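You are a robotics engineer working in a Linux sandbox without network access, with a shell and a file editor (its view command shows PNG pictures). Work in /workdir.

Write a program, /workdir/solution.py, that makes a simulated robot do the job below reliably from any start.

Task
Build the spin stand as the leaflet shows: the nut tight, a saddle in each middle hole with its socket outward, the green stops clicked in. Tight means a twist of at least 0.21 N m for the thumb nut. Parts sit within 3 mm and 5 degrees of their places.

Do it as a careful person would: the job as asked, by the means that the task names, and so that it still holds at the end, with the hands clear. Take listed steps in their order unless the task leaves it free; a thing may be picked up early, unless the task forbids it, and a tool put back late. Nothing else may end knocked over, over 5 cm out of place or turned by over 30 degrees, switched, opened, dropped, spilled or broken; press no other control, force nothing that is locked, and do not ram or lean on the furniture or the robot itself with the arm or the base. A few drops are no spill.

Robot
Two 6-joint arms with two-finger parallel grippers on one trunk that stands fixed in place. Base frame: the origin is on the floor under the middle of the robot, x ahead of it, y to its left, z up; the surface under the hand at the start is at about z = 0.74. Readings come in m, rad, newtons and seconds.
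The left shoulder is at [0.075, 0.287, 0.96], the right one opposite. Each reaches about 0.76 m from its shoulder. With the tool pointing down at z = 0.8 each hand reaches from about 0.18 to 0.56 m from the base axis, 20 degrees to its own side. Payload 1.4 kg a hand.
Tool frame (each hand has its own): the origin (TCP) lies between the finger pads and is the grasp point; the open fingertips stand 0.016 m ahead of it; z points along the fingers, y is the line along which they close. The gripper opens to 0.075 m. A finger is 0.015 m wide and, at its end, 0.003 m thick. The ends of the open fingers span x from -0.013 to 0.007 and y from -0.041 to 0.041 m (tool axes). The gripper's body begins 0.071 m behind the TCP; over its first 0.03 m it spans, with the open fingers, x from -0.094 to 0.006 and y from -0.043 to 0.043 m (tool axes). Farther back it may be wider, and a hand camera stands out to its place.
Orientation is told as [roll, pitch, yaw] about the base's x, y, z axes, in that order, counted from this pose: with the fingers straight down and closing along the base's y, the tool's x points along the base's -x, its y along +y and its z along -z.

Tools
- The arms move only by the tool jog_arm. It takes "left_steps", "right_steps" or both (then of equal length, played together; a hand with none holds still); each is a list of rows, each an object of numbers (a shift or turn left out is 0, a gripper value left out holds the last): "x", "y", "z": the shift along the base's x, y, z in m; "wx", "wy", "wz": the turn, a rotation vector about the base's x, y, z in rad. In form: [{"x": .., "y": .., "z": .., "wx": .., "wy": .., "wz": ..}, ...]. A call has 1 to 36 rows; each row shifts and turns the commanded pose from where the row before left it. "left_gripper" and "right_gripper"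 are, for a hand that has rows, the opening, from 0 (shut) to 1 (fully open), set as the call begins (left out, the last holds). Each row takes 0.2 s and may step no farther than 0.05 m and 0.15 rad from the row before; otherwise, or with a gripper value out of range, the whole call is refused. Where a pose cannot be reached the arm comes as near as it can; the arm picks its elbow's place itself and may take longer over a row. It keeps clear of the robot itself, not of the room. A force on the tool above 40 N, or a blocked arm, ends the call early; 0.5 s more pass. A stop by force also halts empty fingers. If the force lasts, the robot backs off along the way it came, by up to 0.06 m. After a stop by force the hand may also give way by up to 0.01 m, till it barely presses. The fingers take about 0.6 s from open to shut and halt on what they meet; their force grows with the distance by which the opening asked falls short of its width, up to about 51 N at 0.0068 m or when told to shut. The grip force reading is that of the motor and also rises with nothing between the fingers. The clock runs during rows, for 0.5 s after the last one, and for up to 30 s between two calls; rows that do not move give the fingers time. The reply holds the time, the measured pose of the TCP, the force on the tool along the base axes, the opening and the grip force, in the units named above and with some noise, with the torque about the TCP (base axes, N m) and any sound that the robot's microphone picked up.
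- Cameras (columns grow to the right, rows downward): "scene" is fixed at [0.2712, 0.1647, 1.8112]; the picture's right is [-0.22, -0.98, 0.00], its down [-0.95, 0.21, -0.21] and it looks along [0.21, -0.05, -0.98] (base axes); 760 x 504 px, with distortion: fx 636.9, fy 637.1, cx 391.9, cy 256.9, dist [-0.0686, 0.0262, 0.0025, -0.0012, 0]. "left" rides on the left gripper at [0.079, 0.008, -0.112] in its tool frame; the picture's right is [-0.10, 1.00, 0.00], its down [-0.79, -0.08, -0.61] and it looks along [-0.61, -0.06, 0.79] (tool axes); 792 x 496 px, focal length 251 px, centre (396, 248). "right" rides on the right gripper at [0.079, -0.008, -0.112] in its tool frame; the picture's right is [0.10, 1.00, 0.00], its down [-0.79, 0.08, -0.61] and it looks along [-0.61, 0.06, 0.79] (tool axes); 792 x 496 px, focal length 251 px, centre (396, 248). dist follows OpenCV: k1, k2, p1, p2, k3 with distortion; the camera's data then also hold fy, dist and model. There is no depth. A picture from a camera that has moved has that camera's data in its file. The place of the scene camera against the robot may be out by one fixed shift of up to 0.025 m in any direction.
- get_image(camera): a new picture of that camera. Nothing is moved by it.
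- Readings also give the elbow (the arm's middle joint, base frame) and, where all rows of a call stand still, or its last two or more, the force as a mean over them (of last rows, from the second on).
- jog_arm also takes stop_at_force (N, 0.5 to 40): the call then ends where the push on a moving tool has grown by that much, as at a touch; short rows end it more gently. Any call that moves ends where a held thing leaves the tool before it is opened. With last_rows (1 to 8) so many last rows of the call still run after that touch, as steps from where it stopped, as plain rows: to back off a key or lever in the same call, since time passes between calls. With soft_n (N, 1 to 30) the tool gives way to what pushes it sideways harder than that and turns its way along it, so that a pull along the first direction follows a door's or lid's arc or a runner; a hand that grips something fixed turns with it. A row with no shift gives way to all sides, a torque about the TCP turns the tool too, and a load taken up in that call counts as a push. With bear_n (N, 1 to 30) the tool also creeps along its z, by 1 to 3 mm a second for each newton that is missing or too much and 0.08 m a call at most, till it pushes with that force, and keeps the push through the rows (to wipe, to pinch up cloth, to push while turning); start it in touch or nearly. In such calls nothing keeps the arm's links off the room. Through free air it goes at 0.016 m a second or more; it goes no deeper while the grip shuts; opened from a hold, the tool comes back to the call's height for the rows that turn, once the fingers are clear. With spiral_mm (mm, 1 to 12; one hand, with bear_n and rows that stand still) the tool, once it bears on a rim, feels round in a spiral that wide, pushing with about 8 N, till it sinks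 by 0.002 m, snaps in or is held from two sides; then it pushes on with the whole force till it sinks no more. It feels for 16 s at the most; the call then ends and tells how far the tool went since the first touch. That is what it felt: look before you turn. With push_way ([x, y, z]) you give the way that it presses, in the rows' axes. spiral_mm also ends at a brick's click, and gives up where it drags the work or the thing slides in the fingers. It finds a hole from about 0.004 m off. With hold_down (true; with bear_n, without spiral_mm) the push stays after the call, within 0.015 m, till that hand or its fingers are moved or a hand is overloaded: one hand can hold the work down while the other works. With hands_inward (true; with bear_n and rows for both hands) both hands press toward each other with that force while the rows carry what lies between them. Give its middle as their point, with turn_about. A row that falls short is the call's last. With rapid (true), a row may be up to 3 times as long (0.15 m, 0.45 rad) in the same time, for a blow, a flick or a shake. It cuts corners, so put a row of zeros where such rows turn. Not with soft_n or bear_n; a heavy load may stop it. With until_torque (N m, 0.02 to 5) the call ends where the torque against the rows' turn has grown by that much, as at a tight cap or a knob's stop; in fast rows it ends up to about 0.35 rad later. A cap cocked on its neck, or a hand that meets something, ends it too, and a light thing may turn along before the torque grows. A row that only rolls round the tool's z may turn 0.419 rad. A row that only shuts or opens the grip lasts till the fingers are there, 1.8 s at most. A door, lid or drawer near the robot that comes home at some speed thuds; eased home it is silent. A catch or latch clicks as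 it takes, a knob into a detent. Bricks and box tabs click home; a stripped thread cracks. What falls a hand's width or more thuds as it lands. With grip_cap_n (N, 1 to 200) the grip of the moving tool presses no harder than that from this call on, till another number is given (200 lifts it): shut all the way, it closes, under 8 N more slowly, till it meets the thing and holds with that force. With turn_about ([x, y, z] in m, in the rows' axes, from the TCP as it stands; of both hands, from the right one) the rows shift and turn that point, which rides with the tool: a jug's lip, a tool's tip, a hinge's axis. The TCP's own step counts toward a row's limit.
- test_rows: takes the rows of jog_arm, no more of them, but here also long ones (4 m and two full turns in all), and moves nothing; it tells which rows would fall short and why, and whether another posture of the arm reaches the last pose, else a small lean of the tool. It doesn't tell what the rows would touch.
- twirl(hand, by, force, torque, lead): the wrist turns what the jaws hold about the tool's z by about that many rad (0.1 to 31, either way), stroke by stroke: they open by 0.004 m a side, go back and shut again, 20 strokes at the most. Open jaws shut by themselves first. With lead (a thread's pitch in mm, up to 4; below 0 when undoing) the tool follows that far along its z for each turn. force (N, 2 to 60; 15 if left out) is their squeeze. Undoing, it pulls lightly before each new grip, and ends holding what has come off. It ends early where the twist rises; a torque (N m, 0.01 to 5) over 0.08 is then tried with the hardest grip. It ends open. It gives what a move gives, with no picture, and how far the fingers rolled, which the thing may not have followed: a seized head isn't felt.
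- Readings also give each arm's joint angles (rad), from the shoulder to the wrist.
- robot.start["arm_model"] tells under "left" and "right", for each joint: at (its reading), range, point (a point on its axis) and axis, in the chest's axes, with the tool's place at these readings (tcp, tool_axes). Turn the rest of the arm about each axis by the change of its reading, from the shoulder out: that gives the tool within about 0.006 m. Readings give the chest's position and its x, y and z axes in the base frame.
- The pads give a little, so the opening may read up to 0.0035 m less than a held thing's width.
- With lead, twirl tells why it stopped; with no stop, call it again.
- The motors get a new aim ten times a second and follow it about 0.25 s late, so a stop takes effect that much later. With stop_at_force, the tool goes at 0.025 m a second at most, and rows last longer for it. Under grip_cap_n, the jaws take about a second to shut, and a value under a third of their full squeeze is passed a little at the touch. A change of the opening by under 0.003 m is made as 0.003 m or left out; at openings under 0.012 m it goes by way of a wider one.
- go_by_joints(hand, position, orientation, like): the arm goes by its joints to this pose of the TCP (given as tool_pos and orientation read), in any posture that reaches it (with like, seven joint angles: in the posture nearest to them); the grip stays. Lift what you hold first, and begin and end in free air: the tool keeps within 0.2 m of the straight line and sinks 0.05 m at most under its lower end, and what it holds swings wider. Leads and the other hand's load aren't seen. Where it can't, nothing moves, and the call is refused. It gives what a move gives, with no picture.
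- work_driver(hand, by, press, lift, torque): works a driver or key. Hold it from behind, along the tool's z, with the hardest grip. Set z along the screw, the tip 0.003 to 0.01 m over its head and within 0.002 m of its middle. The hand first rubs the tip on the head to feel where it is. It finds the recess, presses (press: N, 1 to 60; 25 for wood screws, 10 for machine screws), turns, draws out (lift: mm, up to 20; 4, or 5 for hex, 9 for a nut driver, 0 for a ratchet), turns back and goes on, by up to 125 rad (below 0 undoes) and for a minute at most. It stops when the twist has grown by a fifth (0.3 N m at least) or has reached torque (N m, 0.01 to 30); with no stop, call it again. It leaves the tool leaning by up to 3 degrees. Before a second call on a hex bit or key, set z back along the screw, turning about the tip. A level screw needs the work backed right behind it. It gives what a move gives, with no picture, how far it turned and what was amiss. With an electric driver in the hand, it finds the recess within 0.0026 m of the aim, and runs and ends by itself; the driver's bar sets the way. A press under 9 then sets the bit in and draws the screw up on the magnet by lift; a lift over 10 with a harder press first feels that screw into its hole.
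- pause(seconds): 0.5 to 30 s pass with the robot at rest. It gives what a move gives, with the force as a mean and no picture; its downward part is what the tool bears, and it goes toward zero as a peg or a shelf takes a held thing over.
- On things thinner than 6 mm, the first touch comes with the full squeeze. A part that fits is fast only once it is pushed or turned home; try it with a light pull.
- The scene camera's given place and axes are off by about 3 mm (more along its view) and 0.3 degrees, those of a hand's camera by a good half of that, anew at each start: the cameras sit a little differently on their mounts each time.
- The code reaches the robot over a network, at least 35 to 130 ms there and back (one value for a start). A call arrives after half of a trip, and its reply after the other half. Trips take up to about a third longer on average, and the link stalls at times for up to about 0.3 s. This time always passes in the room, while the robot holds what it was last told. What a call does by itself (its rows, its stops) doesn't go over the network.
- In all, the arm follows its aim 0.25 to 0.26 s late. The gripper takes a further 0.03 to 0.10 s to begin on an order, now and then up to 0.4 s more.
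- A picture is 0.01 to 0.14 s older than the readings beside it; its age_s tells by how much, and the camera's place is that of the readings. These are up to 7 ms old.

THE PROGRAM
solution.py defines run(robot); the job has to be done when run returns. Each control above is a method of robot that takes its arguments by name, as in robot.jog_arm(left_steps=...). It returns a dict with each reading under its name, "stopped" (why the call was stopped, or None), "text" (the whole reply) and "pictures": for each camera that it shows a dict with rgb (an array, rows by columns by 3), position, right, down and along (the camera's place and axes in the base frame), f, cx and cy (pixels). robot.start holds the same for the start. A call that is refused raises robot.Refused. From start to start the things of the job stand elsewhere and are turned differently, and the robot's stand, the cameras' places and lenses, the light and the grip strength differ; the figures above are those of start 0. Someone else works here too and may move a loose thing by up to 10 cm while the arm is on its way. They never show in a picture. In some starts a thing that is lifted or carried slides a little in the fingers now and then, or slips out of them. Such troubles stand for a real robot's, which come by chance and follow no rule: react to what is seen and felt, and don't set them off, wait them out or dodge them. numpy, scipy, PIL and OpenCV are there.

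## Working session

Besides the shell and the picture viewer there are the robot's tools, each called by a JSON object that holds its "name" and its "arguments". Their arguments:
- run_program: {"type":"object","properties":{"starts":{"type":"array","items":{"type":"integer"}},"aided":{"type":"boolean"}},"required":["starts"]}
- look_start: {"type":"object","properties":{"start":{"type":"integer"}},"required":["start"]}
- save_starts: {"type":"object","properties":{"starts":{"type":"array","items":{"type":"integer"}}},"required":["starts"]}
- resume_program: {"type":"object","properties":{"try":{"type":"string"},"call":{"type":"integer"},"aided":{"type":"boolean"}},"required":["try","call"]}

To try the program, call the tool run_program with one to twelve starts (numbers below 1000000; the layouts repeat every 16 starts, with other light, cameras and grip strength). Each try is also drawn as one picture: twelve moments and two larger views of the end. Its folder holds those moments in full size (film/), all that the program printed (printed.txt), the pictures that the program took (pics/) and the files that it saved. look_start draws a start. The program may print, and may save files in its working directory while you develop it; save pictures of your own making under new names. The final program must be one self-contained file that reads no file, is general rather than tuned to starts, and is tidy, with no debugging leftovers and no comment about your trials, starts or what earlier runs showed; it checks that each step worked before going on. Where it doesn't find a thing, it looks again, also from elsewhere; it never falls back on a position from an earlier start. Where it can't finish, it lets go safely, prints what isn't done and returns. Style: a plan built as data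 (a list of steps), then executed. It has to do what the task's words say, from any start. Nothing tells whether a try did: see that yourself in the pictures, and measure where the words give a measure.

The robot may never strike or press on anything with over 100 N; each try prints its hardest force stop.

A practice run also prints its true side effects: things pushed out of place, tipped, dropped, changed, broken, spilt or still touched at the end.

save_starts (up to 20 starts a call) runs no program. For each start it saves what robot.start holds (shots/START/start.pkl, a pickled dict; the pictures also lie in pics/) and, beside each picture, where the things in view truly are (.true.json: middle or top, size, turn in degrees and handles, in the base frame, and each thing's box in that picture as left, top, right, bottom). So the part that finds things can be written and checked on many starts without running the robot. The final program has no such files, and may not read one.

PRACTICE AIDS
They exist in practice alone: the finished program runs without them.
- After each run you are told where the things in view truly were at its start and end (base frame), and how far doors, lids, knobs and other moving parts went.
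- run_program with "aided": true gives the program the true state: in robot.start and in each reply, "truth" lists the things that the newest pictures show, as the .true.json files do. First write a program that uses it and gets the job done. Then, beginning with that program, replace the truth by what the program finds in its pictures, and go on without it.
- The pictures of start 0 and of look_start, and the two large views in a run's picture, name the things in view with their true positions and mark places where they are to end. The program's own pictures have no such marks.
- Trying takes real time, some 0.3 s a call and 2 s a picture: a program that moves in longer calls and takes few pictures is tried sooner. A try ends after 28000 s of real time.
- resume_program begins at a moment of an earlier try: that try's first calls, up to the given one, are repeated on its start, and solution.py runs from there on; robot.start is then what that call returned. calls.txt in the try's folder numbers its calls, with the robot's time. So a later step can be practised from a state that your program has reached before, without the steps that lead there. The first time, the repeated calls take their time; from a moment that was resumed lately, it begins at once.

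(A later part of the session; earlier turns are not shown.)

View /workdir/tmp/fail.png

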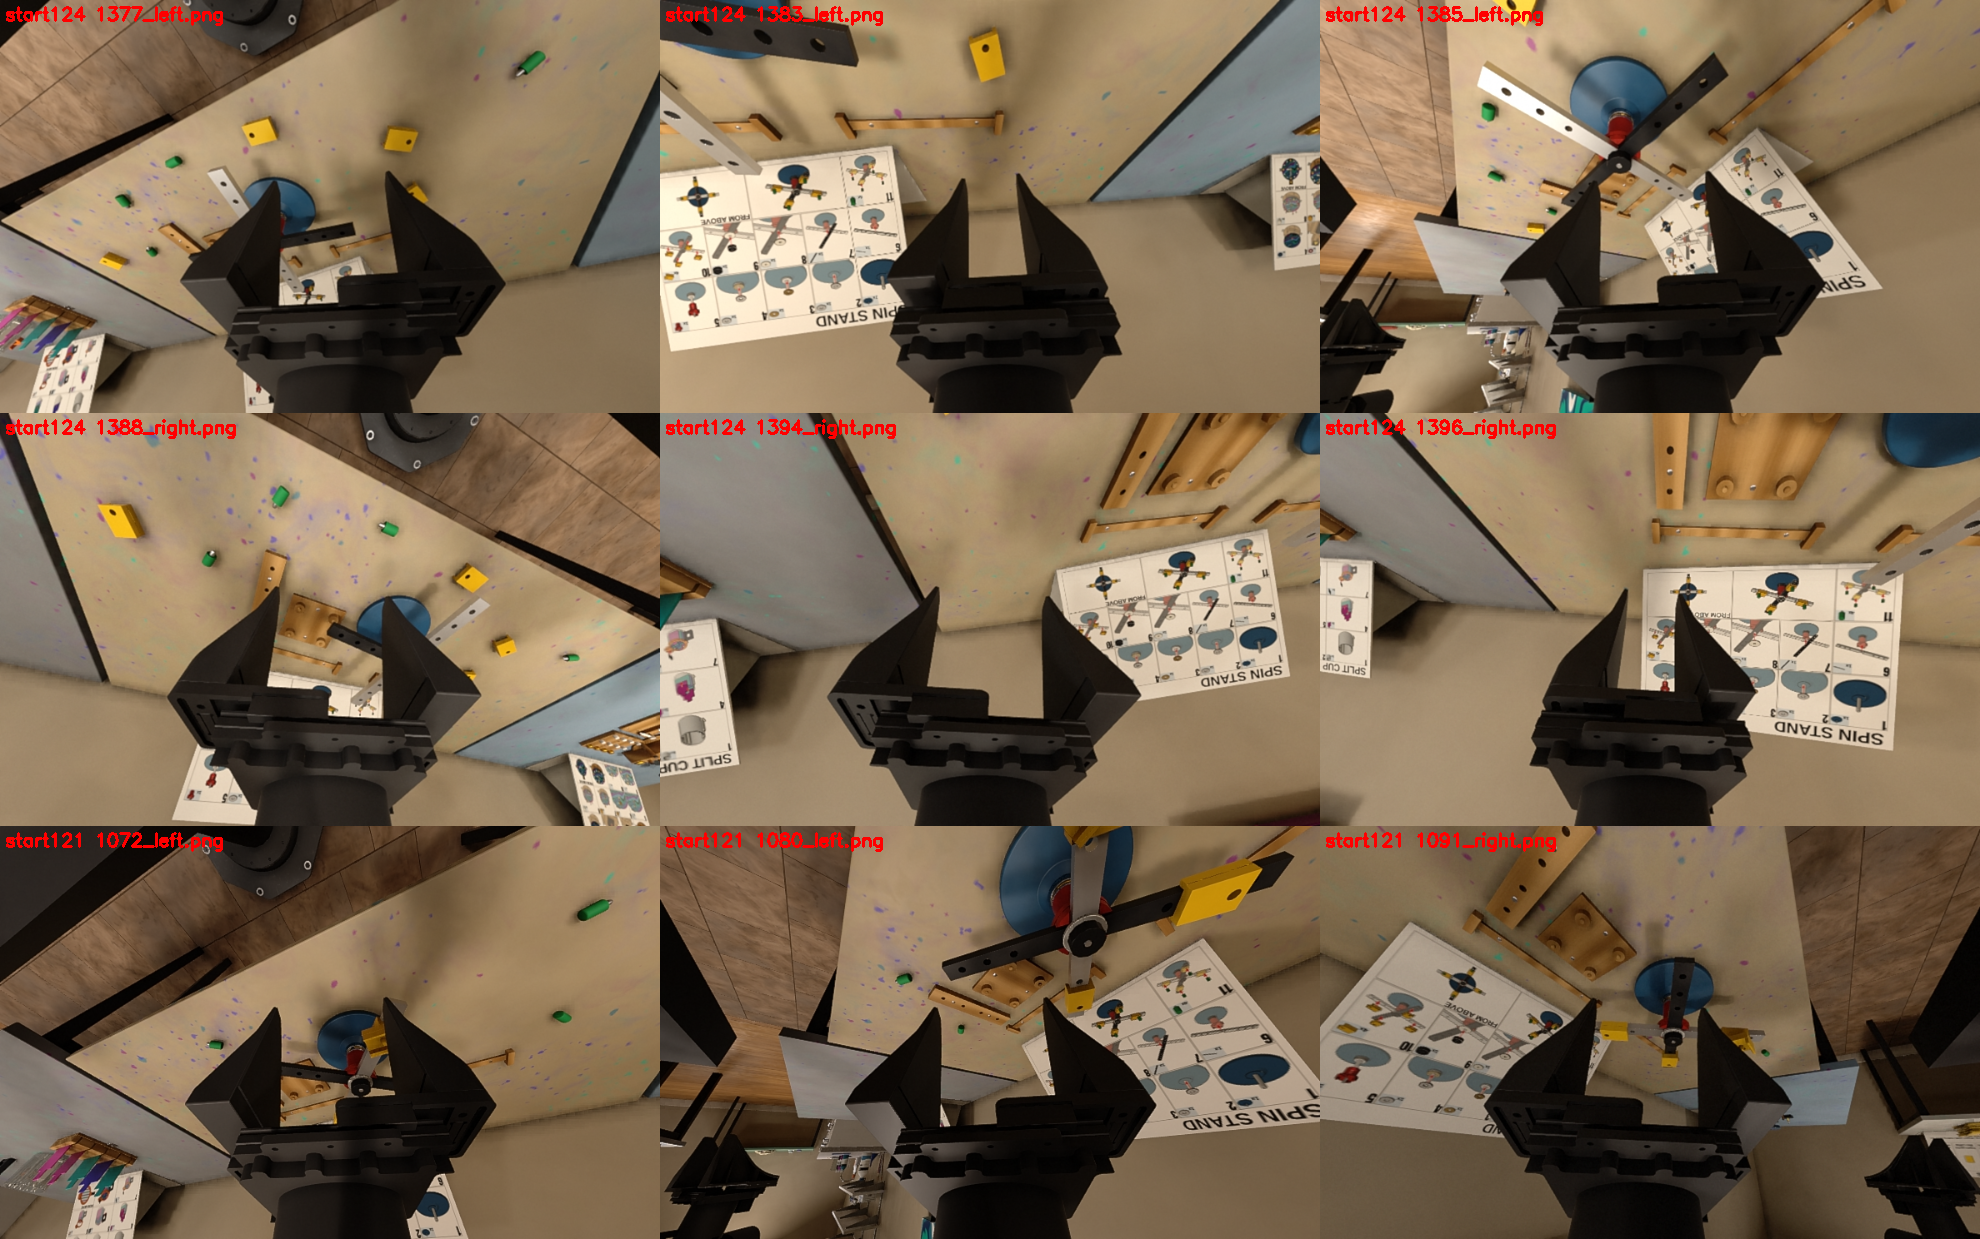

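View /workdir/runs/043_start121/film.png

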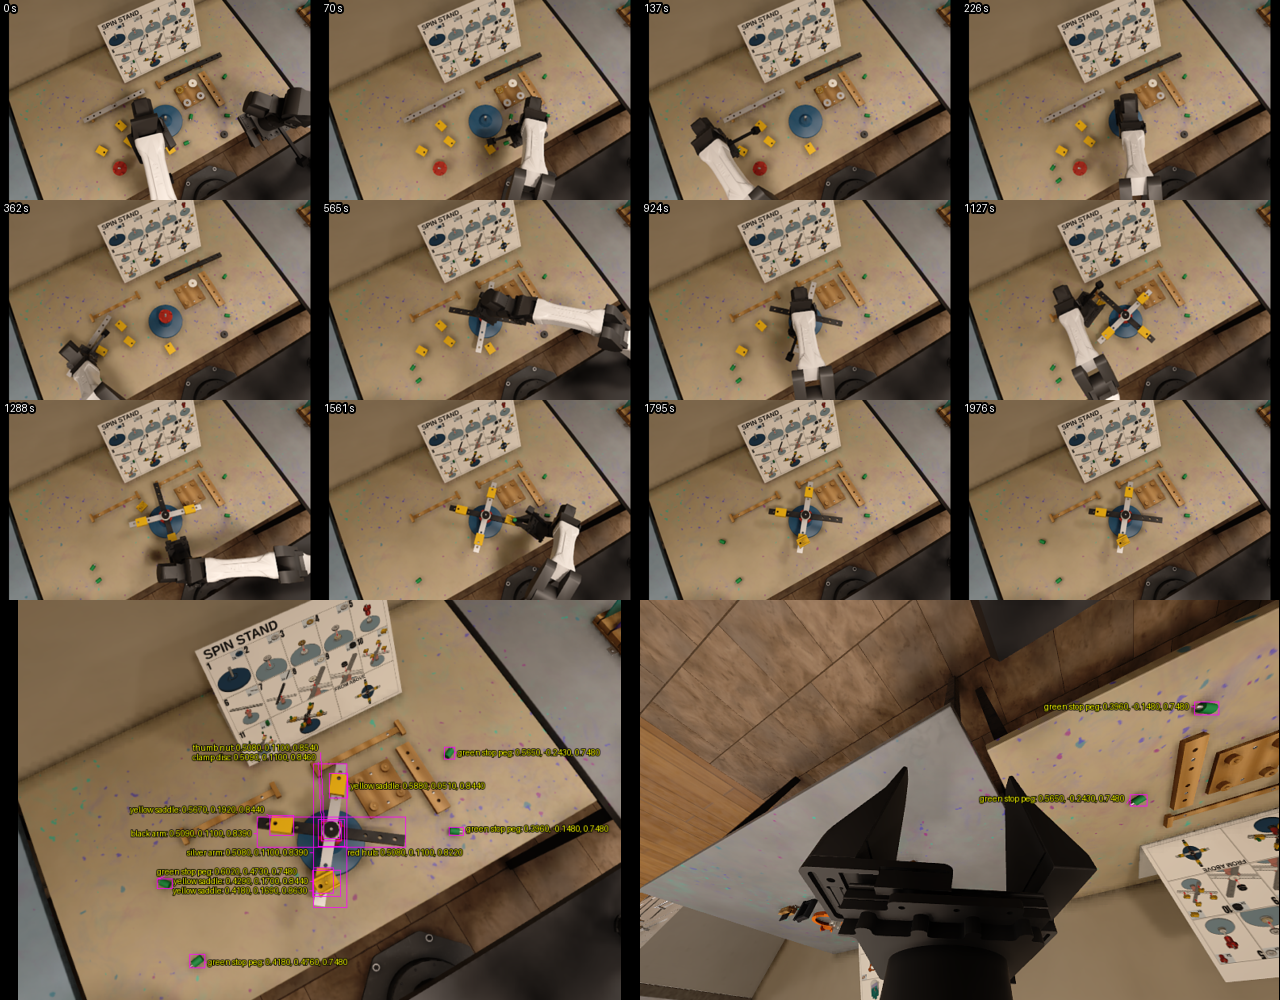

